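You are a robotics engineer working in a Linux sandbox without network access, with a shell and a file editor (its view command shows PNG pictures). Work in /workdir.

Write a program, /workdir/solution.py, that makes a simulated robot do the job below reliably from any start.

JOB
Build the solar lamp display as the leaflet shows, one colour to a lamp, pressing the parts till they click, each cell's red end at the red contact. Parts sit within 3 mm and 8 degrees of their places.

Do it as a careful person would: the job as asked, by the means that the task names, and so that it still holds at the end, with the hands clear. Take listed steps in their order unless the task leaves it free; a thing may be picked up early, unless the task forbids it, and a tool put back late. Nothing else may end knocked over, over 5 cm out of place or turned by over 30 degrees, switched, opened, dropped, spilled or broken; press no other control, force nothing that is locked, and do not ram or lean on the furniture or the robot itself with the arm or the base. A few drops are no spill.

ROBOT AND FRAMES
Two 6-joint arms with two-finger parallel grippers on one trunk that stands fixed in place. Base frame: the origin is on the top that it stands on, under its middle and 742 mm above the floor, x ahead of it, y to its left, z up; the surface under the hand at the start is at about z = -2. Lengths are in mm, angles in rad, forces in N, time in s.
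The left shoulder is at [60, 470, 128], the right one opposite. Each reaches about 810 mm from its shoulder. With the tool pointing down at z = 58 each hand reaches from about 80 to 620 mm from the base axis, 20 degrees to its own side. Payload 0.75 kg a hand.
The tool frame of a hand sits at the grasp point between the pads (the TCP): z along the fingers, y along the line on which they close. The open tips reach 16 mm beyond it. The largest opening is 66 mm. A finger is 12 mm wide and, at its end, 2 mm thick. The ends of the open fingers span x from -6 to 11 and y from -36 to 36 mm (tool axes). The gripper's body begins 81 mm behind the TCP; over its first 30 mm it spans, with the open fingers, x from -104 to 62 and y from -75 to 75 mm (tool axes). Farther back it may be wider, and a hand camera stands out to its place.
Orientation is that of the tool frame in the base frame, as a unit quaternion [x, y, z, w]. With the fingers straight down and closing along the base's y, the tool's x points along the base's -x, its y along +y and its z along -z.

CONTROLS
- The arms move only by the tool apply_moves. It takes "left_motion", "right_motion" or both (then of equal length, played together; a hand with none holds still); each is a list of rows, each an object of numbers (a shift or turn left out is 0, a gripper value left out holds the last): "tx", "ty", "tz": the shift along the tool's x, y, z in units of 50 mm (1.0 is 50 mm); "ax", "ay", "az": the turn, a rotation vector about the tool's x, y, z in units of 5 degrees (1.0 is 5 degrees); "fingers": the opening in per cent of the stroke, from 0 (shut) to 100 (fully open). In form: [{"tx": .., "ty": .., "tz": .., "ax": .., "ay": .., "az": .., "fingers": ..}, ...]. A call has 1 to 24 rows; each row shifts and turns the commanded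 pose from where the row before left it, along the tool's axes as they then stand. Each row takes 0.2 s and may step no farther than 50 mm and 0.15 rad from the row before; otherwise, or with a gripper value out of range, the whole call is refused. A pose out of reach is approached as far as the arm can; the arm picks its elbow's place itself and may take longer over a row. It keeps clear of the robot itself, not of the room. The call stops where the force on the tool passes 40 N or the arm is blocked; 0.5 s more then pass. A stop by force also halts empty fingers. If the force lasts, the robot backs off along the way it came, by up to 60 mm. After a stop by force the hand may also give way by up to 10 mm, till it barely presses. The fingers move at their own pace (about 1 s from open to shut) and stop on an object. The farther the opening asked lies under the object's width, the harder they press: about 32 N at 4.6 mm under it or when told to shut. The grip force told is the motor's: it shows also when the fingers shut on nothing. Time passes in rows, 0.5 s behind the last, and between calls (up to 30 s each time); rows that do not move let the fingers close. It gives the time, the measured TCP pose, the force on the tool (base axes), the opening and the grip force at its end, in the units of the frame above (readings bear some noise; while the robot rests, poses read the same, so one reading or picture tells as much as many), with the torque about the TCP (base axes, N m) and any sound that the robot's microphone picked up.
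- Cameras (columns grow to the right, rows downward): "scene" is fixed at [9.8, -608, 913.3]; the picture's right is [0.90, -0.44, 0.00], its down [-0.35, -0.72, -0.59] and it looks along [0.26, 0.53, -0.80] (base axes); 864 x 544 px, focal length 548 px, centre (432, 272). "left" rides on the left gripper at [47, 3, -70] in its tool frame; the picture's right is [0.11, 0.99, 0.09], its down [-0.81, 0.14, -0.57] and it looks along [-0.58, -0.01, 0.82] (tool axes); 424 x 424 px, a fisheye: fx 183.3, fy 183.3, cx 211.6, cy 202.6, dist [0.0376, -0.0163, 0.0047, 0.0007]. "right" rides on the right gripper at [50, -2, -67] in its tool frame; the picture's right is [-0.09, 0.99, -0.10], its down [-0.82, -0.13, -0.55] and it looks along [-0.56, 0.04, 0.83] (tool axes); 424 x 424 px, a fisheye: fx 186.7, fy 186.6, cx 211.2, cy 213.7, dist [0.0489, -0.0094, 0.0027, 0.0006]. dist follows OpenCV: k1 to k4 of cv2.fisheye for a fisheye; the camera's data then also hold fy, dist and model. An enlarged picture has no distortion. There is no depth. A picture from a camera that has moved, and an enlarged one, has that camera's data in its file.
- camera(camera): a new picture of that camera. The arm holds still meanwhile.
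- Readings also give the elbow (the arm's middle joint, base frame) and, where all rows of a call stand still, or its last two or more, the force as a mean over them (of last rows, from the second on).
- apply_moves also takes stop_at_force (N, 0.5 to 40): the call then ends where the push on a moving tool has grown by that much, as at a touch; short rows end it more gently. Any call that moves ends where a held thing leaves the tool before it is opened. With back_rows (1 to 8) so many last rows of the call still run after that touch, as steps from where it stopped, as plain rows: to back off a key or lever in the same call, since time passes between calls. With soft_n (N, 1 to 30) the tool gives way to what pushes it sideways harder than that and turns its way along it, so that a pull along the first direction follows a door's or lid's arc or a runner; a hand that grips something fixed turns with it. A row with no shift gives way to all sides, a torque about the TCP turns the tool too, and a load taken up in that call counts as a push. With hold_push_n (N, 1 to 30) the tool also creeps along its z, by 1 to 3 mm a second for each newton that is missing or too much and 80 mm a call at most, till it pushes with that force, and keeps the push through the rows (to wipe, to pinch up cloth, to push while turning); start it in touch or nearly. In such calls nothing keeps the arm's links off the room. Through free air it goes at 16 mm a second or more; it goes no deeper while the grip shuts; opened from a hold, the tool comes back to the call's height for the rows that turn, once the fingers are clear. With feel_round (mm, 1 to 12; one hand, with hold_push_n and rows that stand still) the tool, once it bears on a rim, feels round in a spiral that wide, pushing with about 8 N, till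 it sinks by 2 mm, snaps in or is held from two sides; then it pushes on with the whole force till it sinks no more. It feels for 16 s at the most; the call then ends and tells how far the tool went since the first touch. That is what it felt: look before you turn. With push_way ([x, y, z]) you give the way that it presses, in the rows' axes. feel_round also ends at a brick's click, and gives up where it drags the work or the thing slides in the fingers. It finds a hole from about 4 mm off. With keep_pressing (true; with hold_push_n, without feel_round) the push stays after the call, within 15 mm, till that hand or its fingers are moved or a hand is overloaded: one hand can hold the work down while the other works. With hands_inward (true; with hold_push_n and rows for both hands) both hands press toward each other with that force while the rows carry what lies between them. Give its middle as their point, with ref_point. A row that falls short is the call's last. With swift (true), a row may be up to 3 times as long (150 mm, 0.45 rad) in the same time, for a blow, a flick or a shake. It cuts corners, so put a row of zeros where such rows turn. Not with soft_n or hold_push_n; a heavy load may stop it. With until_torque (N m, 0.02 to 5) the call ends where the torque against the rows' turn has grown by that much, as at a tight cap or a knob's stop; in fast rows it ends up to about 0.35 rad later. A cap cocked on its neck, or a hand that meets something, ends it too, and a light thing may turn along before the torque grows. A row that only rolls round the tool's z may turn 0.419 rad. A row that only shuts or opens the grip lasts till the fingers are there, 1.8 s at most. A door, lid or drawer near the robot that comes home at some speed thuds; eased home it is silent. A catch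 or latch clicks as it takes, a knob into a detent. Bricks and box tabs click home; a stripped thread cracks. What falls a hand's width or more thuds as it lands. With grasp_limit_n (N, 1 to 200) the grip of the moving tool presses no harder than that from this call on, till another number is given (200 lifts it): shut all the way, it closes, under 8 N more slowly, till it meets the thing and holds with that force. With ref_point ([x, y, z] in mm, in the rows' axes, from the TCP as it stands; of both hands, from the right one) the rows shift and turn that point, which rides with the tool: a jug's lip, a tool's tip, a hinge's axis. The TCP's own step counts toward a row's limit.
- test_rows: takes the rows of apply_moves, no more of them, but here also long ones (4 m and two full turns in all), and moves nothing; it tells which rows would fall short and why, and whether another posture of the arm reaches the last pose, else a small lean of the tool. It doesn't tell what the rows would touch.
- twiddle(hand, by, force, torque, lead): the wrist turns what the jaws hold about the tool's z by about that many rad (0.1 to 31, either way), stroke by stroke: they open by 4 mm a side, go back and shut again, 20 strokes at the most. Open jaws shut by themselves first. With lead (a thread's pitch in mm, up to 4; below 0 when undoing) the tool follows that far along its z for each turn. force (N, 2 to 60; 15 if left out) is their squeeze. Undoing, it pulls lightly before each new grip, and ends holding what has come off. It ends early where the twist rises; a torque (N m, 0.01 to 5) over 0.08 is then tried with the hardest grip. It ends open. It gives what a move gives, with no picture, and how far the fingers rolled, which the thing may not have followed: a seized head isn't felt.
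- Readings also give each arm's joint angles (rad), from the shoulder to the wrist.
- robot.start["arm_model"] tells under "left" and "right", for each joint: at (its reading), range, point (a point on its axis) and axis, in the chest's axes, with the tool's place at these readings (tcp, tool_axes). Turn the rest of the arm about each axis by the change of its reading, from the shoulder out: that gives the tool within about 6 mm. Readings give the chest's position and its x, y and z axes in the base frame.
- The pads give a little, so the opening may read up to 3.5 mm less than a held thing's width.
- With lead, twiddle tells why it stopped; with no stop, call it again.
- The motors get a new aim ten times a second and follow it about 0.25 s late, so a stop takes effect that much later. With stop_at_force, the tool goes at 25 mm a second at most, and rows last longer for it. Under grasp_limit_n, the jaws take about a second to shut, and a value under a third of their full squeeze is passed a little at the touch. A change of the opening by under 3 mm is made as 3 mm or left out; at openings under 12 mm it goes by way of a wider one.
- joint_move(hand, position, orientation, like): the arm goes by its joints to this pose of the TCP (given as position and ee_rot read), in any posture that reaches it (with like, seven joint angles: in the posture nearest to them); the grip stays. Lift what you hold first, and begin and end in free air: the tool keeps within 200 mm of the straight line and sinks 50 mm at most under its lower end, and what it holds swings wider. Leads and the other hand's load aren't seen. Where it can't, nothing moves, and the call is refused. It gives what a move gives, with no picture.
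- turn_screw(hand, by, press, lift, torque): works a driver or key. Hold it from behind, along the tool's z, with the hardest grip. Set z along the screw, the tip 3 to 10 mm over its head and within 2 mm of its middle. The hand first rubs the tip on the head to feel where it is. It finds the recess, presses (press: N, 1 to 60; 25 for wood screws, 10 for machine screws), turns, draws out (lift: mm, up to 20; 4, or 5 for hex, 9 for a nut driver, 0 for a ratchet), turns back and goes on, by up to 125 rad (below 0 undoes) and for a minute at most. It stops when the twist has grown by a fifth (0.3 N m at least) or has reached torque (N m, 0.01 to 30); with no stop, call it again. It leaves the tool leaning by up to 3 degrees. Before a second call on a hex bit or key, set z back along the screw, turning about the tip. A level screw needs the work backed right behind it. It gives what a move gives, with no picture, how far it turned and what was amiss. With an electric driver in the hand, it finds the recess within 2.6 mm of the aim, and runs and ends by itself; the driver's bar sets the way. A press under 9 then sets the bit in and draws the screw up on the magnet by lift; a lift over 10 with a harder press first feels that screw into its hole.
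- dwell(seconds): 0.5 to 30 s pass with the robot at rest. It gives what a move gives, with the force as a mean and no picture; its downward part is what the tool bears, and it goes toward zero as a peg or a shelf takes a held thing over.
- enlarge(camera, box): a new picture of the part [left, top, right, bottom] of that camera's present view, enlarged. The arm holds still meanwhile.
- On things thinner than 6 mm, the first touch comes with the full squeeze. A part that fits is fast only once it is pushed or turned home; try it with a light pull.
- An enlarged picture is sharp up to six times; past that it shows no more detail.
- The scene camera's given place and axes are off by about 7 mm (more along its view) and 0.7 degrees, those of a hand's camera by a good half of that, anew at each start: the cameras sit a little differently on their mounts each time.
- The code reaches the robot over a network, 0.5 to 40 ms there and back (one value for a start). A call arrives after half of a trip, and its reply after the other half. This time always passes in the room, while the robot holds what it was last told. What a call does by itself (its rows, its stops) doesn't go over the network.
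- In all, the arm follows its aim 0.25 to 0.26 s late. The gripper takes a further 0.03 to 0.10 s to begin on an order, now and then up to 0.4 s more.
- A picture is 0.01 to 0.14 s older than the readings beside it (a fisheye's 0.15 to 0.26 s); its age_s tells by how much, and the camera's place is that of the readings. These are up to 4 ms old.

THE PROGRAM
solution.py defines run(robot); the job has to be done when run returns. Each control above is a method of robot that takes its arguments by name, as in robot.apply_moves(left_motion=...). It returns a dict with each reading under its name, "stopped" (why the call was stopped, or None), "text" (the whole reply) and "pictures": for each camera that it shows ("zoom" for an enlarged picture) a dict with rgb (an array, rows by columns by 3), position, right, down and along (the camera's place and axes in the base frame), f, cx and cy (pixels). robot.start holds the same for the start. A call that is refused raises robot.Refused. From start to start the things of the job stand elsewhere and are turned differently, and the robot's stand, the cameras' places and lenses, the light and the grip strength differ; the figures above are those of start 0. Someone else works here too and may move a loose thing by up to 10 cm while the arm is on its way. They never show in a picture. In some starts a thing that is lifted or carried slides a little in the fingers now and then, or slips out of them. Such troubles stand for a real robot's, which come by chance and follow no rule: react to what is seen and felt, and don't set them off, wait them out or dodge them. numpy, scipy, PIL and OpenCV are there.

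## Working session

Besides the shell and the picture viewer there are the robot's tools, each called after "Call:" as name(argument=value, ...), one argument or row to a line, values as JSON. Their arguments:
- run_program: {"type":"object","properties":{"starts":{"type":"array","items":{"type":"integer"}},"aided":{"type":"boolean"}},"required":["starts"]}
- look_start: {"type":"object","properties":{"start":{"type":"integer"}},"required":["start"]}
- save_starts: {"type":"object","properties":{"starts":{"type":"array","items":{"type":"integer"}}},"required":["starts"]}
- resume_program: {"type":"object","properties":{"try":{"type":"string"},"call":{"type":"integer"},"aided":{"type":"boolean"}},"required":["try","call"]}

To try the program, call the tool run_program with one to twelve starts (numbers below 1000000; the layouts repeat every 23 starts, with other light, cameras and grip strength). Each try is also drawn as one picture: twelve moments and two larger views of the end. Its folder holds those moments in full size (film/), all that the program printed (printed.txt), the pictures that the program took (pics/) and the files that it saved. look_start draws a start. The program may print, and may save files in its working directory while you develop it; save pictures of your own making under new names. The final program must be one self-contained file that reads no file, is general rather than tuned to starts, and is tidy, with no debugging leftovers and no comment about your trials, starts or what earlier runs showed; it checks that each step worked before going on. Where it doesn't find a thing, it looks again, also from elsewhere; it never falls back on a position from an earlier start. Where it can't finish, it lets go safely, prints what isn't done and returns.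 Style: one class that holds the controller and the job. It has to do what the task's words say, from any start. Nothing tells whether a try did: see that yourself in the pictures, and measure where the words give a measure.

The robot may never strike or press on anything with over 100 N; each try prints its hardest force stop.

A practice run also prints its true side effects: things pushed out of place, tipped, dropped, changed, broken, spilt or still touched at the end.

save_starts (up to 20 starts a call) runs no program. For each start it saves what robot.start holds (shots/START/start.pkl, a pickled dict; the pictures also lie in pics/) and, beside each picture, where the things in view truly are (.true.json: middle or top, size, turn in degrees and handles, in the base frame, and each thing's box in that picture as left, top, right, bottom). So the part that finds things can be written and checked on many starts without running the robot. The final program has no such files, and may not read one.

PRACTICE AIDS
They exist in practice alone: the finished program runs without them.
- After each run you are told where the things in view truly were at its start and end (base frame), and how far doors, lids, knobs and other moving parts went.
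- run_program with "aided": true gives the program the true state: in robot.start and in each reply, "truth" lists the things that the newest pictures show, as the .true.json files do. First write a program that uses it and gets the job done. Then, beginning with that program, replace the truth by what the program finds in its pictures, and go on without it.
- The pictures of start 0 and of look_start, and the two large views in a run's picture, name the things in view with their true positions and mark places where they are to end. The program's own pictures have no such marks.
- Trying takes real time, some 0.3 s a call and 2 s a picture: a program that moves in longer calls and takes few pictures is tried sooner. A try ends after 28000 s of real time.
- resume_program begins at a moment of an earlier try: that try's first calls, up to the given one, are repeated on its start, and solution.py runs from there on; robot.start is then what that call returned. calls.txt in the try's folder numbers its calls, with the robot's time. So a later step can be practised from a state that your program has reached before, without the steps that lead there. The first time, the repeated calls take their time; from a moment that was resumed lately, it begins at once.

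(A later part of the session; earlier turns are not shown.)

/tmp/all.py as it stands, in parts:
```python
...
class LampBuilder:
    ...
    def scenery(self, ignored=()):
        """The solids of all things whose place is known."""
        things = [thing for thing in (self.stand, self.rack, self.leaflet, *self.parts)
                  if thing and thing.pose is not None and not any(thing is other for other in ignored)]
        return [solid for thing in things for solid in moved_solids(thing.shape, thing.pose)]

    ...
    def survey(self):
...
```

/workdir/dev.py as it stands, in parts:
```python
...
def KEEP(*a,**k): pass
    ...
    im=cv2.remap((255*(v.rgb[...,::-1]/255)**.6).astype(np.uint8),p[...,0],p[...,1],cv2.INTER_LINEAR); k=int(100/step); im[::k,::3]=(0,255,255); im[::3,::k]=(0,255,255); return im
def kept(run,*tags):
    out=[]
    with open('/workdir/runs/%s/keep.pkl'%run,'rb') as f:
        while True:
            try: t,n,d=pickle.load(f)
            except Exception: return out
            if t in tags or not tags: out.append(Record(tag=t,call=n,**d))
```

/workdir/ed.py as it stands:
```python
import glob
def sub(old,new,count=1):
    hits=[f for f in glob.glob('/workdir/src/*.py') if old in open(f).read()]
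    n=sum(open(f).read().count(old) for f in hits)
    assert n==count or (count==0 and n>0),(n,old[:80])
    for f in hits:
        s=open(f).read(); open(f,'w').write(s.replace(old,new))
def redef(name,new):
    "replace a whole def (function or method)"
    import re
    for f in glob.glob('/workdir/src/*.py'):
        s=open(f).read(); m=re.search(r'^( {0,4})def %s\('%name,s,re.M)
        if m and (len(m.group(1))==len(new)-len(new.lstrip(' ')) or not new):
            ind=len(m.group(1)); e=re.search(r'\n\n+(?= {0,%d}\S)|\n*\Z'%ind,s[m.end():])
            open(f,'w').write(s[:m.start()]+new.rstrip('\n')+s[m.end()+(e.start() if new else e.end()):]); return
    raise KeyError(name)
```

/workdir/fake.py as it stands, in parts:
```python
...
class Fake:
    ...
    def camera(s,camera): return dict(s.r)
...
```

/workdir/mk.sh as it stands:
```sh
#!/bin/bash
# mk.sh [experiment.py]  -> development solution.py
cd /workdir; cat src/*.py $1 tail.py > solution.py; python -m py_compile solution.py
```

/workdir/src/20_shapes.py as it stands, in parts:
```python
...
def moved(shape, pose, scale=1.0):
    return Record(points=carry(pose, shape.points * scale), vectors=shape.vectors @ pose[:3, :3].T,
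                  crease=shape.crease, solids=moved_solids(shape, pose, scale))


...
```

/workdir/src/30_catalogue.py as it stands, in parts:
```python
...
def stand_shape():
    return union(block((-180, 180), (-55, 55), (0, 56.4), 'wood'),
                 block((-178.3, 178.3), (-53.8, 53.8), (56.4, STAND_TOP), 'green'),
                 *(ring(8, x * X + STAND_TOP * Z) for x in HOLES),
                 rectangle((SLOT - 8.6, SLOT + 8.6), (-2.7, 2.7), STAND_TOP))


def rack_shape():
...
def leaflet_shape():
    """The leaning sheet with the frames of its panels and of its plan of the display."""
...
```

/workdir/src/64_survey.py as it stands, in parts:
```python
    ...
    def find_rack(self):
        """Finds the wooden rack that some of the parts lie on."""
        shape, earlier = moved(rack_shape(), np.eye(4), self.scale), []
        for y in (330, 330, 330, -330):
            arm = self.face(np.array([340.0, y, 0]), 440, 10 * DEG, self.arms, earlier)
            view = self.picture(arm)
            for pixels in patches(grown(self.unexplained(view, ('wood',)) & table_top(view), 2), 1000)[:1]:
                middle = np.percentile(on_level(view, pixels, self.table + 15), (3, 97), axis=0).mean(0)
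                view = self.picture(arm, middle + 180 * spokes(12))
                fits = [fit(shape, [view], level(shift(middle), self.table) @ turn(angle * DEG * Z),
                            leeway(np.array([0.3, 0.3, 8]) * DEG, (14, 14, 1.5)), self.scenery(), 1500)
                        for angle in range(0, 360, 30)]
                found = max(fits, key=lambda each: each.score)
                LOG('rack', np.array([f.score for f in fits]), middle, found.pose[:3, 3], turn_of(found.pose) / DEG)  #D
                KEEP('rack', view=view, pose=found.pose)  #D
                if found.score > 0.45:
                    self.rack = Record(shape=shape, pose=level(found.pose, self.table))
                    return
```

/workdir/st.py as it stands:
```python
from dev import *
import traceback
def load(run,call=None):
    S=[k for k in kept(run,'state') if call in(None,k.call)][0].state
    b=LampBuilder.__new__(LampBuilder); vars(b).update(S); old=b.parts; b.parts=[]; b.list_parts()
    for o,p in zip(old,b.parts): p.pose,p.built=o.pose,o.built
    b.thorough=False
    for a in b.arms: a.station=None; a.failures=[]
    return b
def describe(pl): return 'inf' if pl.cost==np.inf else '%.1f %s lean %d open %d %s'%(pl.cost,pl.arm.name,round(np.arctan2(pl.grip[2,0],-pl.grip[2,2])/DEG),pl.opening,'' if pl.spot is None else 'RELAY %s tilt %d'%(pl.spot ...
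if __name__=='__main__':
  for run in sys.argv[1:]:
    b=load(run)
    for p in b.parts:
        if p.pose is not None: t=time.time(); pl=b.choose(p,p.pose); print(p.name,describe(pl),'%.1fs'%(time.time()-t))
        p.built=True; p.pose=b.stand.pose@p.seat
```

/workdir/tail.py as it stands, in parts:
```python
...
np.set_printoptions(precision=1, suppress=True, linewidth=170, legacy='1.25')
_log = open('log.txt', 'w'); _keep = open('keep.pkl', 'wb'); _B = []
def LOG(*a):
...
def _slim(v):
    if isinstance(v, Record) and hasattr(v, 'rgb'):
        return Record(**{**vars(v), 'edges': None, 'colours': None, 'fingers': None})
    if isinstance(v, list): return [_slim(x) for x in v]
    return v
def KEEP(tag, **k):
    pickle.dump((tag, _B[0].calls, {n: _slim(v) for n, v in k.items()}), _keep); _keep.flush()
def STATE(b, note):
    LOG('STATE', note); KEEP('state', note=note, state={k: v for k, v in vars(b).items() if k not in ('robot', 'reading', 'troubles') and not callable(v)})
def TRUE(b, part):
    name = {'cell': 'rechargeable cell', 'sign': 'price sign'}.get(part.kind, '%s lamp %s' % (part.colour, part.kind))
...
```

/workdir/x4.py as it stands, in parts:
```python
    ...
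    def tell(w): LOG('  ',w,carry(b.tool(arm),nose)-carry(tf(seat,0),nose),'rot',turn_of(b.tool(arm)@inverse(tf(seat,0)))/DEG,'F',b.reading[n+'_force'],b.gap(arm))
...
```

```bash
cd /workdir && mkdir -p bak && cp -r /tmp/src_045 bak/ && cp /tmp/final_045.py bak/; ls runs/*/keep.pkl 2>/dev/null | wc -l; python sm.py 048; for r in 14 17; do grep -E " rack | adjust " runs/048_start$r/log.txt | cut -c1-220; done
```

```text
10
== 048_start13 1321.5 #919 real 1393 cpu 126
surveyed 263.7 #148
 #148 ospike c0.7 l-55 p24 a0.84; #187 wspike c0.0 l-55 p12 a0.92; #221 bspike c4.9 l-85 p24 a0.79; #262 otube c0.0 l-55 p12 a0.73; #300 wtube c2.6 l-85 p12 a0.72; #336 btube c0.0 l-55 p18 a0.7; #379 olens c0.0 r-25 p18 a0.61; #416 wlens c0.0 r-25 
  #432 MOVED orange lens [325.0, -57.0, 163.0] [327.0, -60.0, 132.0] 0
 p24 a0.64; #453 blens c0.3 r-35 p18 a0.64; #494 ohead c0.0 r-25 p24 a0.6; #533 whead c0.2 r-35 p18 a0.6; #570 bhead c0.0 l-25 p18 a0.68; #608 ocell c0.2 r80 p12 a0.73; #648 wcell c3.8 l-110 p12! PUSH p6 a0.71; #694 bcell c3.9 l-90 p12 a0.77; #730 olid c0.0 r-25 p24 a0.7; #770 wlid c0.0 r-25 p18 a0.72; #812 blid c0.5 r-35 p18 a0.46; #855 psign c5.6 l25 RELAY 
  #914 TROUBLE the price sign may not be all the way down
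 p12! a0.77;
== 048_start14 1280.9 #926 real 1319 cpu 191
surveyed 286.1 #155
 #155 ospike c0.9 l-65 p24 a0.87; #197 wspike c0.0 l-55 p18 a0.93; #235 bspike c6.4 l-65 
  #245 MOVED black spike [534.0, 239.0, 3.0] [530.0, 235.0, 4.0] 88
  #248 MOVED black spike [530.0, 234.0, 4.0] [533.0, 236.0, 6.0] 94
  #253 TROUBLE the black spike has slid in the fingers
 p18 a0.79; #279 otube c9.4 l-95 
  #295 TROUBLE the fingers did not get round the orange tube
 #295 otube c11.8 l-95 p18 a0.76; #334 wtube c0.4 l-55 p24 a0.73; #375 btube c0.0 l-55 p12 a0.71; #409 olens c0.0 r-25 p18 a0.64; #448 wlens c0.0 r-25 p24 a0.68; #483 blens c0.0 r-25 p18 a0.7; #518 ohead c0.3 r-35 p12 a0.65; #554 whead c0.0 r-25 p18 a0.67; #589 bhead c0.0 r-25 p18 a0.68; #625 ocell c2.6 l110 p12 a0.77; #666 wcell c10.2 l0 RELAY #690 wcell c1.5 l100 
  #718 MOVED white lens [268.0, -42.0, 168.0] [268.0, -40.0, 168.0] 1
  #718 MOVED white head [268.0, -42.0, 207.0] [268.0, -39.0, 207.0] 1
  #719 MOVED white lens [268.0, -40.0, 168.0] [268.0, -42.0, 168.0] 0
  #719 MOVED white head [268.0, -39.0, 207.0] [268.0, -42.0, 207.0] 0
 p12 a0.72; 
  1022.5 #723   TRUE white cell [-0.4  0.3  2.8] 1 6
 #723 bcell cinf  
  #723 TROUBLE the black cell cannot be taken as it seems to lie
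 #733 bcell cinf  
  #733 TROUBLE the black cell cannot be taken as it seems to lie
 #743 bcell cinf  #754 bcell cinf  
  #924 TIGHT 1000 3.3 0.1 0.1
  #924 TROUBLE no free way for the left arm
  #925 TIGHT 1000 3.5 0.1 0.1
  #925 TROUBLE no free way for the left arm
  #925 STOPPING Traceback (most recent call last):

== 048_start15 1405.6 #997 real 1400 cpu 141
surveyed 245.4 #143
 #143 ospike c0.0 l-55 p18 a0.91; #186 wspike c1.9 l-65 p24 a0.92; #224 bspike c7.3 l-65 p12 a0.82; #261 otube c0.4 l-65 p12 a0.81; #298 wtube c9.1 l-85 
  #304 says: left hand out of reach, approached as far as the arm can: row 2 (row 2: the arm would meet the robot's body; short by 4
  #304 STOPPED left None
  #305 says: left hand out of reach, approached as far as the arm can: row 1 (row 1: the arm would meet the robot's body; short by 1
  #305 STOPPED left None
  #305 TROUBLE the left hand met something
 #305 wtube c15.1 l-105 RELAY 
  #326 MOVED white tube [114.0, 176.0, 7.0] [113.0, 178.0, 7.0] 90
 #327 wtube c0.0 l-55 p12 a0.82; #363 btube c0.0 l-45 p18 a0.75; #400 olens c0.2 r-35 p18 a0.62; #441 wlens c0.0 l-25 p24 a0.67; #482 blens c4.5 l-55 
  #500 TROUBLE the fingers did not get round the black lens
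 #500 blens c4.8 l-65 p12 a0.55; #548 ohead c0.2 r-35 p18 a0.71; #586 whead c5.0 r-25 RELAY #614 whead c0.0 l-25 p18 a0.72; #650 bhead c5.0 r-25 RELAY 
  #663 MOVED black head [345.0, -107.0, 10.0] [343.0, -107.0, 10.0] 0
 #674 bhead c0.0 l-25 p18 a0.68; #712 ocell c0.1 l90 p6 a0.76; #747 wcell c0.8 l110 p12! PUSH p12 a0.73; #793 bcell c4.8 l-100 p12! PUSH p6 a0.8; #835 olid c0.4 r-35 p18 a0.77; #876 wlid c0.0 l-25 p12 a0.8; #914 blid c0.0 l-25 p18 a0.63; #953 psign c4.3 l-5 p12! a0.69;
== 048_start17 1542.9 #1042 real 1570 cpu 236
surveyed 255.9 #145
 #145 ospike c4.4 l-65 p18 a0.86; #184 wspike cinf  
  #184 TROUBLE the white spike cannot be taken as it seems to lie
 #193 wspike cinf  
  #193 TROUBLE the white spike cannot be taken as it seems to lie
 #201 wspike cinf  #209 wspike cinf  
  #319 MOVED white spike [337.0, 222.0, 7.0] [337.0, 220.0, 7.0] 83
 p24 a0.87; #357 bspike c0.2 l-65 p18 a0.76; #394 otube c5.5 l-75 p24 a0.68; #433 wtube c3.3 l-85 p12 a0.67; #471 btube c0.0 l-45 p18 a0.75; #507 olens c0.2 r-35 p24 a0.63; #549 wlens c0.0 l-25 p30 a0.62; #591 blens c0.2 r-35 p18 a0.66; #629 ohead c0.5 r-35 p24 a0.69; #665 whead c0.4 r-35 p24 a0.66; #707 bhead c1.1 r-35 p18 a0.77; #742 ocell c0.0 l-90 p12 a0.71; #785 wcell c0.8 l100 p12! PUSH p12 a0.72; #827 bcell c3.8 l80 
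  #841 TROUBLE the black cell is not in the fingers
 #851 bcell c3.8 l-80 p6 a0.76; #887 olid c0.8 l-45 p18 a0.69; #925 wlid c0.2 r-35 p24 a0.87; #965 blid c1.0 r-45 p18 a0.74; #1003 psign c0.2 l-25 p12! a0.75;
== 048_start37 1247.1 #910 real 1318 cpu 180
surveyed 270.5 #148
 #148 ospike c1.0 l-65 
  #161 MOVED orange spike [338.0, 188.0, 12.0] [340.0, 188.0, 12.0] 83
 p18 a0.84; #187 wspike c0.0 l-55 p18 a0.89; #222 bspike c6.2 l-65 
  #232 MOVED black spike [534.0, 239.0, 3.0] [532.0, 237.0, 3.0] 83
  #235 MOVED black spike [532.0, 237.0, 3.0] [535.0, 240.0, 3.0] 83
 p18 a0.75; #261 otube c9.9 l-95 
  #273 MOVED orange tube [607.0, 142.0, 5.0] [609.0, 142.0, 5.0] 90
 p18 a0.76; #299 wtube c0.9 l-65 p18 a0.78; #336 btube c0.0 l-55 p24 a0.64; #371 olens c0.0 r-25 p18 a0.65; #413 wlens c0.0 r-25 p24 a0.68; #450 blens c0.0 r-25 p18 a0.71; #484 ohead c0.3 r-35 p24 a0.66; #520 whead c0.0 r-25 p18 a0.71; #556 bhead c0.0 r-25 
  #569 MOVED black head [437.0, -458.0, 9.0] [439.0, -459.0, 9.0] 0
 p18 a0.71; #593 ocell c2.6 l110 p6 a0.72; #629 wcell c11.0 l0 RELAY 
  #641 MOVED price sign [401.0, 202.0, 50.0] [403.0, 202.0, 50.0] 10
 #652 wcell c1.5 l100 
  #680 MOVED white lens [268.0, -42.0, 168.0] [268.0, -40.0, 168.0] 1
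  #680 MOVED white head [268.0, -42.0, 207.0] [267.0, -39.0, 207.0] 1
  #681 MOVED white lens [268.0, -40.0, 168.0] [268.0, -42.0, 168.0] 0
  #681 MOVED white head [267.0, -39.0, 207.0] [268.0, -42.0, 207.0] 0
 p12 a0.73; #685 bcell cinf  
  #685 TROUBLE the black cell cannot be taken as it seems to lie
 #695 bcell cinf  
  #695 TROUBLE the black cell cannot be taken as it seems to lie
 #706 bcell cinf  #718 bcell cinf  
  #909 STOPPING Traceback (most recent call last):

== 048_start40 1317.7 #923 real 1355 cpu 148
surveyed 258.4 #144
 #144 ospike c4.5 l-75 p24 a0.88; #185 wspike cinf  
  #185 TROUBLE the white spike cannot be taken as it seems to lie
 #196 wspike cinf  
  #196 TROUBLE the white spike cannot be taken as it seems to lie
 #205 wspike cinf  #214 wspike cinf  p18 a0.92; #281 bspike c0.2 l-65 p24 a0.85; #320 otube c4.3 l-75 p18 a0.75; #357 wtube c3.6 l-75 p18 a0.63; #394 btube c0.0 l-55 p18 a0.73; #429 olens c0.2 r-35 p18 a0.59; #466 wlens c0.0 l-25 p24 a0.67; #507 blens c0.2 r-35 p18 a0.65; #546 ohead c0.5 r-35 
  #563 MOVED orange lens [385.0, -266.0, 26.0] [182.0, 149.0, 139.0] 0
 p18 a0.68; #583 whead c0.5 r-35 p18 a0.64; #620 bhead c1.1 r-35 p24 a0.74; #656 ocell c0.0 l-90 p12 a0.76; #695 wcell c0.6 l100 p6 a0.62; #729 bcell c4.7 l80 p12 a0.81; #764 olid c0.8 l-45 p24 a0.8; #801 wlid c0.2 r-35 p18 a0.84; #841 blid c1.0 r-45 p18 a0.69; #882 psign c0.2 l-35 p12! a0.81;
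  65.4 #33 adjust 8 [302.1 -45.5  -9.2] -6.9 388.9 12 [ 0. -0. -0.  0.  0.  0.] [-0.   0.1 -0.  -0.4  1.7  0.5]
 142.2 #69 adjust 16 [304.1 -47.1  -8.3] -7.0 388.6 23 [-0.9  0.2  0.2  2.2 -0.  -0.6] [-0.3 -0.   0.  -0.3  1.7  0.4]
 172.2 #86 rack [0.7 0.6 0.1 0.1 0.1 0.1 0.4 0.4 0.1 0.1 0.1 0.2] [377.5 278.    6.7] [379.1 280.1  -8.3] [-0.  -0.2  0.1]
1027.4 #727 rack [0.6 0.7 0.1 0.2 0.1 0.1 0.2 0.4 0.1 0.2 0.1 0.1] [379.1 277.4   6.7] [380.8 278.3  -7.1] [-0.1 -0.4  0.4]
1036.9 #737 rack [0.  0.6 0.1 0.1 0.1 0.1 0.4 0.3 0.1 0.1 0.1 0.2] [379.7 284.3   6.7] [380.2 278.7  -8.9] [ 0.   0.3 -0.7]
1045.9 #747 rack [0.9 0.5 0.1 0.1 0.1 0.2 0.4 0.3 0.1 0.1 0.1 0.2] [380.5 286.8   6.7] [380.1 278.4  -7.6] [-0.1 -0.   0.6]
1056.1 #758 rack [0.  0.5 0.1 0.1 0.1 0.2 0.4 0.3 0.1 0.1 0.1 0.3] [380.5 287.    6.7] [381.8 279.7  -8.2] [ 0.  -0.   1.8]
1072.3 #769 rack [0.7 0.7 0.1 0.2 0.1 0.2 0.3 0.4 0.1 0.2 0.1 0.1] [377.5 278.2   6.7] [379.6 279.   -8.8] [-0.1 -0.1  0.6]
1081.7 #779 rack [0.  0.  0.1 0.1 0.1 0.1 0.3 0.3 0.1 0.2 0.1 0.1] [377.2 278.    6.7] [381.1 276.5  -8.5] [   0.1   -0.  -179.4]
1094.0 #784 rack [0.7 0.5 0.1 0.1 0.1 0.1 0.4 0.3 0.1 0.2 0.1 0.2] [380.6 286.3   6.7] [380.2 281.3  -7.3] [ 0.1 -0.3  0.3]
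1110.5 #795 rack [0.6 0.6 0.1 0.1 0.1 0.1 0.3 0.3 0.1 0.2 0.1 0.1] [377.8 278.    6.7] [380.  278.4  -8.6] [-0.1  0.2  1.1]
1120.4 #805 rack [0.8 0.6 0.1 0.1 0.1 0.1 0.5 0.3 0.1 0.1 0.1 0.2] [380.9 285.3   6.7] [380.7 278.7  -7.3] [-0.1 -0.2  0.6]
1132.0 #814 rack [0.9 0.5 0.1 0.1 0.1 0.1 0.4 0.3 0.1 0.1 0.1 0.2] [379.9 284.8   6.7] [379.4 277.7  -8.2] [-0.  -0.1  0.5]
1146.5 #824 rack [0.8 0.8 0.1 0.1 0.1 0.1 0.2 0.3 0.1 0.2 0.1 0.2] [377.6 283.6   6.7] [379.8 278.9  -8. ] [-0.3  0.1  0.5]
1157.5 #834 rack [0.  0.5 0.1 0.1 0.1 0.1 0.4 0.3 0.1 0.2 0.1 0.2] [380.3 284.9   6.7] [381.1 278.9  -8.1] [-0.1  0.   1.7]
1173.8 #844 rack [0.8 0.7 0.1 0.1 0.1 0.1 0.3 0.3 0.1 0.1 0.1 0.2] [380.2 285.8   6.7] [379.9 278.9  -7.6] [ 0.  -0.1  0.5]
1186.3 #853 rack [0.3 0.5 0.1 0.1 0.1 0.1 0.4 0.3 0.1 0.1 0.1 0.2] [380.3 285.3   6.7] [381.3 279.6  -8. ] [-0.   0.1  1.8]
1205.8 #865 rack [0.8 0.9 0.1 0.1 0.1 0.1 0.4 0.3 0.1 0.1 0.1 0.2] [380.6 286.5   6.7] [380.7 280.4  -7.2] [-0.  -0.4  0.6]
1215.4 #874 rack [0.8 0.5 0.1 0.1 0.1 0.1 0.4 0.4 0.1 0.1 0.1 0.2] [379.  286.1   6.7] [379.4 280.   -8.4] [-0.  -0.   0.4]
1226.3 #884 rack [0.8 0.5 0.  0.1 0.1 0.1 0.4 0.4 0.1 0.1 0.1 0.2] [379.5 285.4   6.7] [380.6 279.1  -7.8] [-0.1 -0.5  0.4]
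1237.0 #894 rack [0.  0.5 0.1 0.1 0.1 0.1 0.3 0.4 0.1 0.1 0.1 0.2] [380.3 287.    6.7] [379.6 279.1  -8.5] [-0.  -0.   2.3]
1247.8 #904 rack [0.8 0.8 0.1 0.1 0.1 0.1 0.5 0.5 0.1 0.1 0.1 0.2] [380.2 286.2   6.7] [381.  278.6  -7.7] [ 0.1 -0.4  0.6]
1258.2 #915 rack [0.  0.6 0.1 0.1 0.1 0.1 0.4 0.4 0.1 0.1 0.1 0.2] [380.  286.2   6.7] [381.6 280.2  -8.7] [-0.1  0.   1.4]
  61.3 #33 adjust 8 [240.4 118.4  -0.2] 150.7 351.6 13 [-0.  0. -0. -0.  0. -0.] [-0.   0.4 -0.2 -3.1  0.2  0.8]
 122.7 #66 adjust 16 [231.  121.   -2.6] 151.7 351.7 27 [-0.   0.5 -0.7 -0.4 -0.  -0.3] [ 0.9  0.6 -0.2 -3.1  0.2  0.8]
 133.8 #75 rack [0.6 0.6 0.1 0.1 0.1 0.1 0.3 0.1 0.1 0.2 0.1 0.2] [310.7 426.2  12.4] [309.5 423.7  -1.1] [ 0.  -0.  -1.6]
 320.1 #188 rack [0.8 0.1 0.1 0.2 0.1 0.2 0.3 0.1 0.2 0.2 0.1 0.4] [315.6 445.1  12.4] [310.1 423.5  -0.6] [-0.1 -0.4 -1.8]
 335.0 #197 rack [0.7 0.1 0.1 0.1 0.1 0.3 0.3 0.2 0.1 0.2 0.1 0.4] [314.6 447.7  12.4] [309.6 422.   -0.5] [-0.1 -0.4 -1.8]
 349.1 #205 rack [0.8 0.1 0.1 0.2 0.1 0.1 0.1 0.1 0.1 0.2 0.1 0.5] [316.4 443.9  12.4] [310.8 422.6  -0.9] [-0.1 -0.3 -1.7]
 363.3 #213 rack [0.7 0.1 0.1 0.1 0.1 0.3 0.2 0.1 0.1 0.1 0.1 0.7] [314.4 448.1  12.4] [309.7 421.6  -0.3] [-0.1 -0.3 -1.8]
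 377.9 #221 rack [0.7 0.1 0.1 0.1 0.1 0.3 0.2 0.1 0.1 0.2 0.1 0.7] [314.1 449.8  12.4] [309.  421.5  -0.6] [-0.1 -0.2 -1.8]
 398.0 #230 rack [0.5 0.1 0.1 0.2 0.1 0.1 0.2 0.1 0.1 0.3 0.1 0.5] [310.6 448.9  12.4] [310.8 424.9  -1.3] [-0.1 -0.3 -1.4]
 412.8 #238 rack [0.5 0.1 0.1 0.2 0.1 0.3 0.4 0.1 0.1 0.1 0.1 0.4] [314.  439.4  12.4] [311.2 421.8  -2.7] [ 0.   0.  -1.7]
 427.7 #246 rack [0.7 0.1 0.  0.1 0.1 0.1 0.4 0.1 0.  0.2 0.  0.4] [337.6 429.9  12.4] [311.  424.6  -0.4] [-0.1 -0.3 -1.8]
 442.6 #254 rack [0.  0.1 0.1 0.2 0.1 0.2 0.3 0.1 0.1 0.1 0.1 0.5] [338.2 430.8  12.4] [310.6 426.8  -3.4] [-0.   0.  -4.6]
 460.9 #262 rack [0.7 0.1 0.1 0.2 0.1 0.1 0.3 0.1 0.  0.2 0.1 0.3] [338.3 430.3  12.4] [311.3 425.   -0.3] [-0.1 -0.2 -1.9]
 481.9 #270 rack [0.7 0.1 0.1 0.2 0.1 0.1 0.3 0.1 0.  0.1 0.1 0.5] [338.3 430.3  12.4] [311.4 425.2  -2.7] [ 0.  -0.  -1.7]
 503.4 #279 rack [0.  0.1 0.1 0.1 0.1 0.1 0.3 0.1 0.1 0.1 0.1 0.4] [338.2 430.6  12.4] [310.1 426.9  -2.8] [-0.  0. -5.]
 509.3 #283 rack [0.6 0.1 0.  0.1 0.1 0.2 0.3 0.1 0.1 0.1 0.1 0.4] [314.7 441.2  12.4] [308.7 423.2  -2.3] [ 0.   0.1 -1.5]
 534.2 #293 rack [0.6 0.2 0.1 0.2 0.1 0.2 0.3 0.1 0.  0.2 0.  0.5] [338.4 429.1  12.4] [311.4 424.3  -1.5] [-0.  -0.2 -1.6]
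1272.0 #845 rack [0.8 0.6 0.1 0.1 0.1 0.2 0.4 0.2 0.1 0.2 0.1 0.4] [312.4 429.8  12.4] [311.2 422.8  -0.7] [-0.2 -0.1 -1.9]
```

View /workdir/shots/14/pics/000_left.png

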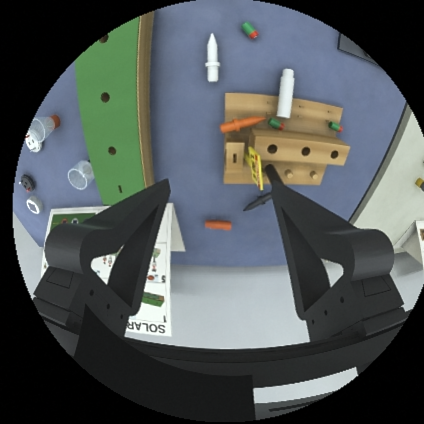

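```bash
cd /workdir && export OPENBLAS_NUM_THREADS=1 && python - <<'E'
from ed import *
sub("(14, 14, 1.5)), self.scenery(), 1500)","(14, 14, 1.5)), self.scenery([self.rack]), 1500)")
s=open('tail.py').read()
s=s.replace("_keep = open('keep.pkl', 'wb'); _B = []","_keep = [open('keep00.pkl', 'wb')]; _states = open('states.pkl', 'wb'); _B = []")
s=s.replace('''    pickle.dump((tag, _B[0].calls, {n: _slim(v) for n, v in k.items()}), _keep); _keep.flush()
''','''    if _keep[-1].tell() > 30e6: _keep.append(open('keep%02d.pkl' % len(_keep), 'wb'))
    pickle.dump((tag, _B[0].calls, {n: _slim(v) for n, v in k.items()}), _keep[-1]); _keep[-1].flush()
''')
s=s.replace('''KEEP('state', note=note, state={k: v for k, v in vars(b).items() if k not in ('robot', 'reading', 'troubles') and not callable(v)})
''','''S = pickle.loads(pickle.dumps({k: v for k, v in vars(b).items() if k not in ('robot', 'reading', 'troubles') and not callable(v)}))
    for t in S['parts'] + [S['stand'], S['rack'], S['leaflet']]:
        if t: t.shape = None
    for a in S['arms']: a.camera.rgb = None
    S['last_reading'] = {k: v for k, v in b.reading.items() if k.startswith(('left', 'right'))}
    pickle.dump(('state', b.calls, dict(note=note, state=S)), _states); _states.flush()
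''')
open('tail.py','w').write(s)
s=open('dev.py').read()
i=s.index('def kept(')
s=s[:i]+'''def kept(run,*tags):
    out=[]
    for name in sorted(glob.glob('/workdir/runs/%s/%s.pkl'%(run,'states' if tags==('state',) else 'keep*'))):
        with open(name,'rb') as f:
            while True:
                try: t,n,d=pickle.load(f)
                except Exception: break
                if t in tags or not tags: out.append(Record(tag=t,call=n,**d))
    return out
'''
open('dev.py','w').write(s)
s=open('st.py').read()
s=s.replace("    b.thorough=False\n","    b.thorough=False; b.reading=b.last_reading\n    b.stand.shape=moved(stand_shape(),np.eye(4),b.scale); b.rack.shape=moved(rack_shape(),np.eye(4),b.scale); b.leaflet.shape=moved(leaflet_shape(),np.eye(4),b.leaflet.size)\n")
open('st.py','w').write(s)
E
cat > xs.py <<'E'


def exp(b):
    b.survey()
E
./mk.sh xs.py; cat final.py | head -40
```

```text
# final.py -> the tidy solution.py
import glob, re, ast
text = ''
for f in sorted(glob.glob('/workdir/src/*.py')):
    s = '\n'.join(l for l in open(f).read().split('\n') if not l.rstrip().endswith('#D')).strip('\n')
    text += ('' if not text else '\n\n' if s.startswith(' ') else '\n\n\n') + s
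text = text.replace(', room=room)', ')')
text = re.sub(r'\n{4,}', '\n\n\n', text)
text = re.sub(r'\n{3,}(?= )', '\n\n', text)
text += '\n\n\ndef run(robot):\n    LampBuilder(robot).work()\n'
open('/workdir/solution.py', 'w').write(text)
tree = ast.parse(text)
for i, l in enumerate(text.split('\n')):
    if len(l) > 120 or l != l.rstrip() or re.search(r'\b(LOG|KEEP|STATE|TRUE|traceback)\b', l): print(i + 1, len(l), l)
names = [n.name for n in ast.walk(tree) if isinstance(n, ast.FunctionDef)]
names += [t.id for n in tree.body if isinstance(n, ast.Assign) for t in ast.walk(n.targets[0]) if isinstance(t, ast.Name)]
print('unused:', [n for n in set(names) if len(re.findall(r'\b%s\b' % n, text)) <= names.count(n)], 'twice:', {n for n in names if names.count(n) > 1})
for fn in ast.walk(tree):
    if isinstance(fn, ast.FunctionDef):
        st = {n.id for n in ast.walk(fn) if isinstance(n, ast.Name) and isinstance(n.ctx, ast.Store)} | {a.arg for a in fn.args.args}
        ld = {n.id for n in ast.walk(fn) if isinstance(n, ast.Name) and isinstance(n.ctx, ast.Load)}
        if st - ld - {'_'}: print('unused local', fn.name, st - ld - {'_'})
print(len(text.split('\n')), 'lines')
```

Call:
run_program(
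  starts=[35,36,14,38,39,17,31,11],
  aided=true,
)

```text
start 35: the program ran to its end; ended at 259 s after 156 calls; force stops 0; side effects: none; picture: runs/049_start35/film.png
truly, at the start (base frame, mm): lamp display stand middle [251.0, -114.0, 28.0], turned -85.0 degrees; price sign middle [418.0, 169.0, 51.0], turned -1.0 degrees; black lamp spike middle [325.0, 203.0, 16.0], turned -49.0 degrees; black lamp tube middle [439.0, 234.0, 56.0], turned -175.0 degrees; black lamp lens middle [497.0, -362.0, 28.0], turned 90.0 degrees; black lamp head middle [296.0, -525.0, 13.0], turned -93.0 degrees; rechargeable cell middle [92.0, 320.0, 6.0], turned -166.0 degrees; black lamp lid middle [500.0, -523.0, 10.0], turned 10.0 degrees; white lamp spike middle [538.0, 87.0, 9.0], turned 25.0 degrees; white lamp tube middle [326.0, 164.0, 18.0], turned -32.0 degrees; white lamp lens middle [420.0, -362.0, 28.0], turned -140.0 degrees; white lamp head middle [391.0, -477.0, 13.0], turned -153.0 degrees; rechargeable cell middle [99.0, 194.0, 6.0], turned 103.0 degrees; white lamp lid middle [497.0, -116.0, 10.0], turned 38.0 degrees; orange lamp spike middle [476.0, 151.0, 15.0], turned -91.0 degrees; orange lamp tube middle [456.0, 59.0, 10.0], turned 124.0 degrees
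truly, at the end (base frame, mm): lamp display stand middle [251.0, -114.0, 28.0], turned -85.0 degrees; price sign middle [418.0, 169.0, 51.0], turned -1.0 degrees; black lamp spike middle [325.0, 203.0, 16.0], turned -49.0 degrees; black lamp tube middle [439.0, 234.0, 56.0], turned -175.0 degrees; black lamp lens middle [497.0, -362.0, 28.0], turned 90.0 degrees; black lamp head middle [296.0, -525.0, 13.0], turned -93.0 degrees; rechargeable cell middle [92.0, 320.0, 6.0], turned -166.0 degrees; black lamp lid middle [500.0, -523.0, 10.0], turned 10.0 degrees; white lamp spike middle [538.0, 87.0, 9.0], turned 25.0 degrees; white lamp tube middle [326.0, 164.0, 18.0], turned -32.0 degrees; white lamp lens middle [420.0, -362.0, 28.0], turned -140.0 degrees; white lamp head middle [391.0, -477.0, 13.0], turned -153.0 degrees; rechargeable cell middle [99.0, 194.0, 6.0], turned 103.0 degrees; white lamp lid middle [497.0, -116.0, 10.0], turned 38.0 degrees; orange lamp spike middle [476.0, 151.0, 15.0], turned -91.0 degrees; orange lamp tube middle [456.0, 59.0, 10.0], turned 124.0 degrees

start 36: the program ran to its end; ended at 261 s after 148 calls; force stops 0; side effects: none; picture: runs/049_start36/film.png
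truly, at the start (base frame, mm): lamp display stand middle [325.0, -8.0, 23.0], turned -87.0 degrees; price sign middle [436.0, 213.0, 46.0], turned 7.0 degrees; black lamp spike middle [556.0, 231.0, 5.0], turned 86.0 degrees; black lamp tube middle [482.0, 266.0, 51.0], turned -153.0 degrees; black lamp lens middle [444.0, -561.0, 23.0], turned 9.0 degrees; black lamp head middle [198.0, -74.0, 10.0], turned 172.0 degrees; rechargeable cell middle [343.0, 330.0, 10.0], turned 71.0 degrees; black lamp lid middle [598.0, -505.0, 7.0], turned -15.0 degrees; white lamp spike middle [220.0, 443.0, 5.0], turned 61.0 degrees; white lamp tube middle [424.0, 122.0, 7.0], turned -106.0 degrees; white lamp lens middle [246.0, -356.0, 23.0], turned 28.0 degrees; white lamp head middle [431.0, -158.0, 10.0], turned -76.0 degrees; rechargeable cell middle [355.0, 223.0, 10.0], turned -72.0 degrees; white lamp lid middle [285.0, -534.0, 7.0], turned 158.0 degrees; orange lamp spike middle [214.0, 148.0, 5.0], turned 151.0 degrees; orange lamp tube middle [383.0, 524.0, 7.0], turned 136.0 degrees
truly, at the end (base frame, mm): lamp display stand middle [325.0, -8.0, 23.0], turned -87.0 degrees; price sign middle [436.0, 213.0, 46.0], turned 7.0 degrees; black lamp spike middle [556.0, 231.0, 5.0], turned 86.0 degrees; black lamp tube middle [482.0, 266.0, 51.0], turned -153.0 degrees; black lamp lens middle [444.0, -561.0, 23.0], turned 9.0 degrees; black lamp head middle [198.0, -74.0, 10.0], turned 172.0 degrees; rechargeable cell middle [343.0, 330.0, 10.0], turned 71.0 degrees; black lamp lid middle [598.0, -505.0, 7.0], turned -15.0 degrees; white lamp spike middle [220.0, 443.0, 5.0], turned 61.0 degrees; white lamp tube middle [424.0, 122.0, 7.0], turned -106.0 degrees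; white lamp lens middle [246.0, -356.0, 23.0], turned 28.0 degrees; white lamp head middle [431.0, -158.0, 10.0], turned -76.0 degrees; rechargeable cell middle [355.0, 223.0, 10.0], turned -72.0 degrees; white lamp lid middle [285.0, -534.0, 7.0], turned 158.0 degrees; orange lamp spike middle [214.0, 148.0, 5.0], turned 151.0 degrees; orange lamp tube middle [383.0, 524.0, 7.0], turned 136.0 degrees

start 14: the program ran to its end; ended at 279 s after 154 calls; force stops 0; side effects: none; picture: runs/049_start14/film.png
truly, at the start (base frame, mm): lamp display stand middle [306.0, -47.0, 24.0], turned -7.0 degrees; price sign middle [401.0, 202.0, 50.0], turned 12.0 degrees; black lamp spike middle [534.0, 239.0, 3.0], turned -122.0 degrees; black lamp tube middle [439.0, 256.0, 56.0], turned -49.0 degrees; black lamp lens middle [418.0, -169.0, 24.0], turned 22.0 degrees; black lamp head middle [437.0, -458.0, 9.0], turned 32.0 degrees; rechargeable cell middle [326.0, 385.0, 9.0], turned 77.0 degrees; black lamp lid middle [108.0, -188.0, 5.0], turned -3.0 degrees; white lamp spike middle [221.0, 132.0, 3.0], turned -179.0 degrees; white lamp tube middle [276.0, 262.0, 12.0], turned -131.0 degrees; white lamp lens middle [324.0, -595.0, 24.0], turned -163.0 degrees; white lamp head middle [318.0, -331.0, 9.0], turned -171.0 degrees; rechargeable cell middle [337.0, 252.0, 9.0], turned 68.0 degrees; white lamp lid middle [523.0, -490.0, 5.0], turned -112.0 degrees; orange lamp spike middle [338.0, 188.0, 12.0], turned 165.0 degrees; orange lamp tube middle [607.0, 142.0, 5.0], turned 82.0 degrees
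truly, at the end (base frame, mm): lamp display stand middle [306.0, -47.0, 24.0], turned -7.0 degrees; price sign middle [401.0, 202.0, 50.0], turned 12.0 degrees; black lamp spike middle [534.0, 239.0, 3.0], turned -122.0 degrees; black lamp tube middle [439.0, 256.0, 56.0], turned -49.0 degrees; black lamp head middle [437.0, -458.0, 9.0], turned 32.0 degrees; rechargeable cell middle [326.0, 385.0, 9.0], turned 77.0 degrees; black lamp lid middle [108.0, -188.0, 5.0], turned -3.0 degrees; white lamp spike middle [221.0, 132.0, 3.0], turned -179.0 degrees; white lamp tube middle [276.0, 262.0, 12.0], turned -131.0 degrees; white lamp lens middle [324.0, -595.0, 24.0], turned -163.0 degrees; white lamp head middle [318.0, -331.0, 9.0], turned -171.0 degrees; rechargeable cell middle [337.0, 252.0, 9.0], turned 68.0 degrees; white lamp lid middle [523.0, -490.0, 5.0], turned -112.0 degrees; orange lamp spike middle [338.0, 188.0, 12.0], turned 165.0 degrees; orange lamp tube middle [607.0, 142.0, 5.0], turned 82.0 degrees; orange lamp lens middle [290.0, -235.0, 24.0], turned 171.0 degrees

start 38: the program ran to its end; ended at 463 s after 240 calls; force stops 0; side effects: none; picture: runs/049_start38/film.png
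truly, at the start (base frame, mm): lamp display stand middle [306.0, 144.0, 25.0], turned -84.0 degrees; price sign middle [347.0, 380.0, 50.0], turned 3.0 degrees; black lamp spike middle [195.0, 534.0, 5.0], turned -133.0 degrees; black lamp tube middle [384.0, 439.0, 55.0], turned -51.0 degrees; black lamp lens middle [375.0, -222.0, 25.0], turned 77.0 degrees; black lamp head middle [345.0, -107.0, 10.0], turned -94.0 degrees; rechargeable cell middle [111.0, 629.0, 2.0], turned -42.0 degrees; black lamp lid middle [190.0, -121.0, 7.0], turned -22.0 degrees; white lamp spike middle [162.0, 168.0, 5.0], turned -130.0 degrees; white lamp tube middle [39.0, 325.0, 7.0], turned 167.0 degrees; white lamp lens middle [450.0, 4.0, 25.0], turned 157.0 degrees; white lamp head middle [568.0, -245.0, 10.0], turned 110.0 degrees; rechargeable cell middle [187.0, 375.0, 2.0], turned 149.0 degrees; white lamp lid middle [162.0, 25.0, 7.0], turned 105.0 degrees; orange lamp spike middle [419.0, 612.0, 5.0], turned 69.0 degrees; orange lamp tube middle [421.0, 227.0, 7.0], turned -2.0 degrees
truly, at the end (base frame, mm): lamp display stand middle [306.0, 144.0, 25.0], turned -84.0 degrees; price sign middle [347.0, 380.0, 50.0], turned 3.0 degrees; black lamp spike middle [195.0, 534.0, 5.0], turned -133.0 degrees; black lamp tube middle [384.0, 439.0, 55.0], turned -51.0 degrees; black lamp lens middle [375.0, -222.0, 25.0], turned 77.0 degrees; black lamp head middle [345.0, -107.0, 10.0], turned -94.0 degrees; rechargeable cell middle [111.0, 629.0, 2.0], turned -42.0 degrees; black lamp lid middle [190.0, -121.0, 7.0], turned -22.0 degrees; white lamp spike middle [162.0, 168.0, 5.0], turned -130.0 degrees; white lamp tube middle [39.0, 325.0, 7.0], turned 167.0 degrees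; white lamp lens middle [450.0, 4.0, 25.0], turned 157.0 degrees; white lamp head middle [568.0, -245.0, 10.0], turned 110.0 degrees; rechargeable cell middle [187.0, 375.0, 2.0], turned 149.0 degrees; white lamp lid middle [162.0, 25.0, 7.0], turned 105.0 degrees; orange lamp spike middle [419.0, 612.0, 5.0], turned 69.0 degrees; orange lamp tube middle [421.0, 227.0, 7.0], turned -2.0 degrees

start 39: the program ran to its end; ended at 267 s after 153 calls; force stops 0; side effects: none; picture: runs/049_start39/film.png
truly, at the start (base frame, mm): lamp display stand middle [305.0, -60.0, 23.0], turned -80.0 degrees; price sign middle [319.0, 210.0, 45.0], turned 3.0 degrees; black lamp spike middle [419.0, 102.0, 5.0], turned 124.0 degrees; black lamp tube middle [330.0, 259.0, 50.0], turned 135.0 degrees; black lamp lens middle [665.0, -387.0, 23.0], turned -161.0 degrees; black lamp head middle [428.0, -70.0, 9.0], turned 104.0 degrees; rechargeable cell middle [309.0, 450.0, 2.0], turned -116.0 degrees; black lamp lid middle [474.0, -394.0, 6.0], turned -143.0 degrees; white lamp spike middle [175.0, 248.0, 5.0], turned 117.0 degrees; white lamp tube middle [467.0, 428.0, 6.0], turned 85.0 degrees; white lamp lens middle [459.0, -265.0, 23.0], turned 115.0 degrees; white lamp head middle [443.0, -163.0, 9.0], turned -74.0 degrees; rechargeable cell middle [236.0, 345.0, 9.0], turned -91.0 degrees; white lamp lid middle [219.0, -342.0, 6.0], turned -47.0 degrees; orange lamp spike middle [395.0, 154.0, 4.0], turned -44.0 degrees; orange lamp tube middle [435.0, 7.0, 6.0], turned 106.0 degrees
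truly, at the end (base frame, mm): lamp display stand middle [305.0, -60.0, 23.0], turned -80.0 degrees; price sign middle [319.0, 210.0, 45.0], turned 3.0 degrees; black lamp spike middle [419.0, 102.0, 5.0], turned 124.0 degrees; black lamp tube middle [330.0, 259.0, 50.0], turned 135.0 degrees; black lamp lens middle [665.0, -387.0, 23.0], turned -161.0 degrees; black lamp head middle [428.0, -70.0, 9.0], turned 104.0 degrees; rechargeable cell middle [309.0, 450.0, 2.0], turned -116.0 degrees; black lamp lid middle [474.0, -394.0, 6.0], turned -143.0 degrees; white lamp spike middle [175.0, 248.0, 5.0], turned 117.0 degrees; white lamp tube middle [467.0, 428.0, 6.0], turned 85.0 degrees; white lamp lens middle [459.0, -265.0, 23.0], turned 115.0 degrees; white lamp head middle [443.0, -163.0, 9.0], turned -74.0 degrees; rechargeable cell middle [236.0, 345.0, 9.0], turned -91.0 degrees; white lamp lid middle [219.0, -342.0, 6.0], turned -47.0 degrees; orange lamp spike middle [395.0, 154.0, 4.0], turned -44.0 degrees; orange lamp tube middle [435.0, 7.0, 6.0], turned 106.0 degrees

start 17: the program ran to its end; ended at 251 s after 146 calls; force stops 0; side effects: none; picture: runs/049_start17/film.png
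truly, at the start (base frame, mm): lamp display stand middle [230.0, 123.0, 26.0], turned 151.0 degrees; price sign middle [325.0, 333.0, 50.0], turned 0.0 degrees; black lamp spike middle [460.0, 223.0, 7.0], turned 111.0 degrees; black lamp tube middle [353.0, 363.0, 55.0], turned -89.0 degrees; black lamp lens middle [149.0, -323.0, 26.0], turned 155.0 degrees; black lamp head middle [239.0, -318.0, 12.0], turned 114.0 degrees; rechargeable cell middle [382.0, 558.0, 4.0], turned 128.0 degrees; black lamp lid middle [409.0, -31.0, 9.0], turned 90.0 degrees; white lamp spike middle [261.0, 387.0, 15.0], turned -32.0 degrees; white lamp tube middle [244.0, 336.0, 16.0], turned 65.0 degrees; white lamp lens middle [172.0, -34.0, 26.0], turned -8.0 degrees; white lamp head middle [378.0, -136.0, 12.0], turned -35.0 degrees; rechargeable cell middle [242.0, 448.0, 12.0], turned 88.0 degrees; white lamp lid middle [429.0, -440.0, 9.0], turned -131.0 degrees; orange lamp spike middle [241.0, 527.0, 15.0], turned 39.0 degrees; orange lamp tube middle [428.0, 313.0, 8.0], turned -81.0 degrees
truly, at the end (base frame, mm): lamp display stand middle [230.0, 123.0, 26.0], turned 151.0 degrees; price sign middle [325.0, 333.0, 50.0], turned 0.0 degrees; black lamp spike middle [460.0, 223.0, 7.0], turned 111.0 degrees; black lamp tube middle [353.0, 363.0, 55.0], turned -89.0 degrees; black lamp lens middle [149.0, -323.0, 26.0], turned 155.0 degrees; black lamp head middle [239.0, -318.0, 12.0], turned 114.0 degrees; rechargeable cell middle [382.0, 558.0, 4.0], turned 128.0 degrees; black lamp lid middle [409.0, -31.0, 9.0], turned 90.0 degrees; white lamp spike middle [261.0, 387.0, 15.0], turned -32.0 degrees; white lamp tube middle [244.0, 336.0, 16.0], turned 65.0 degrees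; white lamp lens middle [172.0, -34.0, 26.0], turned -8.0 degrees; white lamp head middle [378.0, -136.0, 12.0], turned -35.0 degrees; rechargeable cell middle [242.0, 448.0, 12.0], turned 88.0 degrees; white lamp lid middle [429.0, -440.0, 9.0], turned -131.0 degrees; orange lamp spike middle [241.0, 527.0, 15.0], turned 39.0 degrees; orange lamp tube middle [428.0, 313.0, 8.0], turned -81.0 degrees

start 31: the program ran to its end; ended at 257 s after 154 calls; force stops 0; side effects: none; picture: runs/049_start31/film.png
truly, at the start (base frame, mm): lamp display stand middle [268.0, 137.0, 21.0], turned -13.0 degrees; price sign middle [420.0, 333.0, 46.0], turned -5.0 degrees; black lamp spike middle [525.0, 531.0, 4.0], turned 3.0 degrees; black lamp tube middle [466.0, 362.0, 51.0], turned -157.0 degrees; black lamp lens middle [415.0, -218.0, 21.0], turned -34.0 degrees; black lamp head middle [508.0, -134.0, 5.0], turned -122.0 degrees; rechargeable cell middle [262.0, 533.0, -3.0], turned -89.0 degrees; black lamp lid middle [264.0, -475.0, 2.0], turned 110.0 degrees; white lamp spike middle [302.0, 470.0, 4.0], turned -134.0 degrees; white lamp tube middle [635.0, 414.0, 2.0], turned 51.0 degrees; white lamp lens middle [86.0, -87.0, 21.0], turned -160.0 degrees; white lamp head middle [487.0, 37.0, 5.0], turned -30.0 degrees; rechargeable cell middle [188.0, 273.0, -3.0], turned 42.0 degrees; white lamp lid middle [564.0, -194.0, 2.0], turned 142.0 degrees; orange lamp spike middle [480.0, 597.0, 0.0], turned 67.0 degrees; orange lamp tube middle [251.0, 286.0, 2.0], turned -77.0 degrees
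truly, at the end (base frame, mm): lamp display stand middle [268.0, 137.0, 21.0], turned -13.0 degrees; price sign middle [420.0, 333.0, 46.0], turned -5.0 degrees; black lamp spike middle [525.0, 531.0, 4.0], turned 3.0 degrees; black lamp tube middle [466.0, 362.0, 51.0], turned -157.0 degrees; black lamp lens middle [415.0, -218.0, 21.0], turned -34.0 degrees; black lamp head middle [508.0, -134.0, 5.0], turned -122.0 degrees; rechargeable cell middle [262.0, 533.0, -3.0], turned -89.0 degrees; black lamp lid middle [264.0, -475.0, 2.0], turned 110.0 degrees; white lamp spike middle [302.0, 470.0, 4.0], turned -134.0 degrees; white lamp tube middle [635.0, 414.0, 2.0], turned 51.0 degrees; white lamp lens middle [86.0, -87.0, 21.0], turned -160.0 degrees; white lamp head middle [487.0, 37.0, 5.0], turned -30.0 degrees; rechargeable cell middle [188.0, 273.0, -3.0], turned 42.0 degrees; white lamp lid middle [564.0, -194.0, 2.0], turned 142.0 degrees; orange lamp spike middle [480.0, 597.0, 0.0], turned 67.0 degrees; orange lamp tube middle [251.0, 286.0, 2.0], turned -77.0 degrees

start 11: the program ran to its end; ended at 265 s after 151 calls; force stops 0; side effects: none; picture: runs/049_start11/film.png
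truly, at the start (base frame, mm): lamp display stand middle [305.0, -135.0, 22.0], turned -90.0 degrees; price sign middle [388.0, 137.0, 46.0], turned -6.0 degrees; black lamp spike middle [593.0, 118.0, 3.0], turned -177.0 degrees; black lamp tube middle [434.0, 187.0, 51.0], turned 0.0 degrees; black lamp lens middle [139.0, -618.0, 22.0], turned 154.0 degrees; black lamp head middle [280.0, -538.0, 8.0], turned 146.0 degrees; rechargeable cell middle [344.0, 380.0, 0.0], turned 116.0 degrees; black lamp lid middle [419.0, -177.0, 5.0], turned -175.0 degrees; white lamp spike middle [451.0, 402.0, 3.0], turned 114.0 degrees; white lamp tube middle [551.0, 192.0, 4.0], turned -24.0 degrees; white lamp lens middle [464.0, -595.0, 22.0], turned 81.0 degrees; white lamp head middle [206.0, -58.0, 8.0], turned 87.0 degrees; rechargeable cell middle [151.0, 329.0, 0.0], turned -166.0 degrees; white lamp lid middle [471.0, -263.0, 5.0], turned 38.0 degrees; orange lamp spike middle [535.0, 278.0, 3.0], turned 136.0 degrees; orange lamp tube middle [531.0, -122.0, 4.0], turned 8.0 degrees
truly, at the end (base frame, mm): lamp display stand middle [305.0, -135.0, 22.0], turned -90.0 degrees; price sign middle [388.0, 137.0, 46.0], turned -6.0 degrees; black lamp spike middle [593.0, 118.0, 3.0], turned -177.0 degrees; black lamp tube middle [434.0, 187.0, 51.0], turned 0.0 degrees; black lamp lens middle [139.0, -618.0, 22.0], turned 154.0 degrees; black lamp head middle [280.0, -538.0, 8.0], turned 146.0 degrees; rechargeable cell middle [344.0, 380.0, 0.0], turned 116.0 degrees; black lamp lid middle [419.0, -177.0, 5.0], turned -175.0 degrees; white lamp spike middle [451.0, 402.0, 3.0], turned 114.0 degrees; white lamp tube middle [551.0, 192.0, 4.0], turned -24.0 degrees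; white lamp lens middle [464.0, -595.0, 22.0], turned 81.0 degrees; white lamp head middle [206.0, -58.0, 8.0], turned 87.0 degrees; rechargeable cell middle [151.0, 329.0, 0.0], turned -166.0 degrees; white lamp lid middle [471.0, -263.0, 5.0], turned 38.0 degrees; orange lamp spike middle [535.0, 278.0, 3.0], turned 136.0 degrees; orange lamp tube middle [531.0, -122.0, 4.0], turned 8.0 degrees
```

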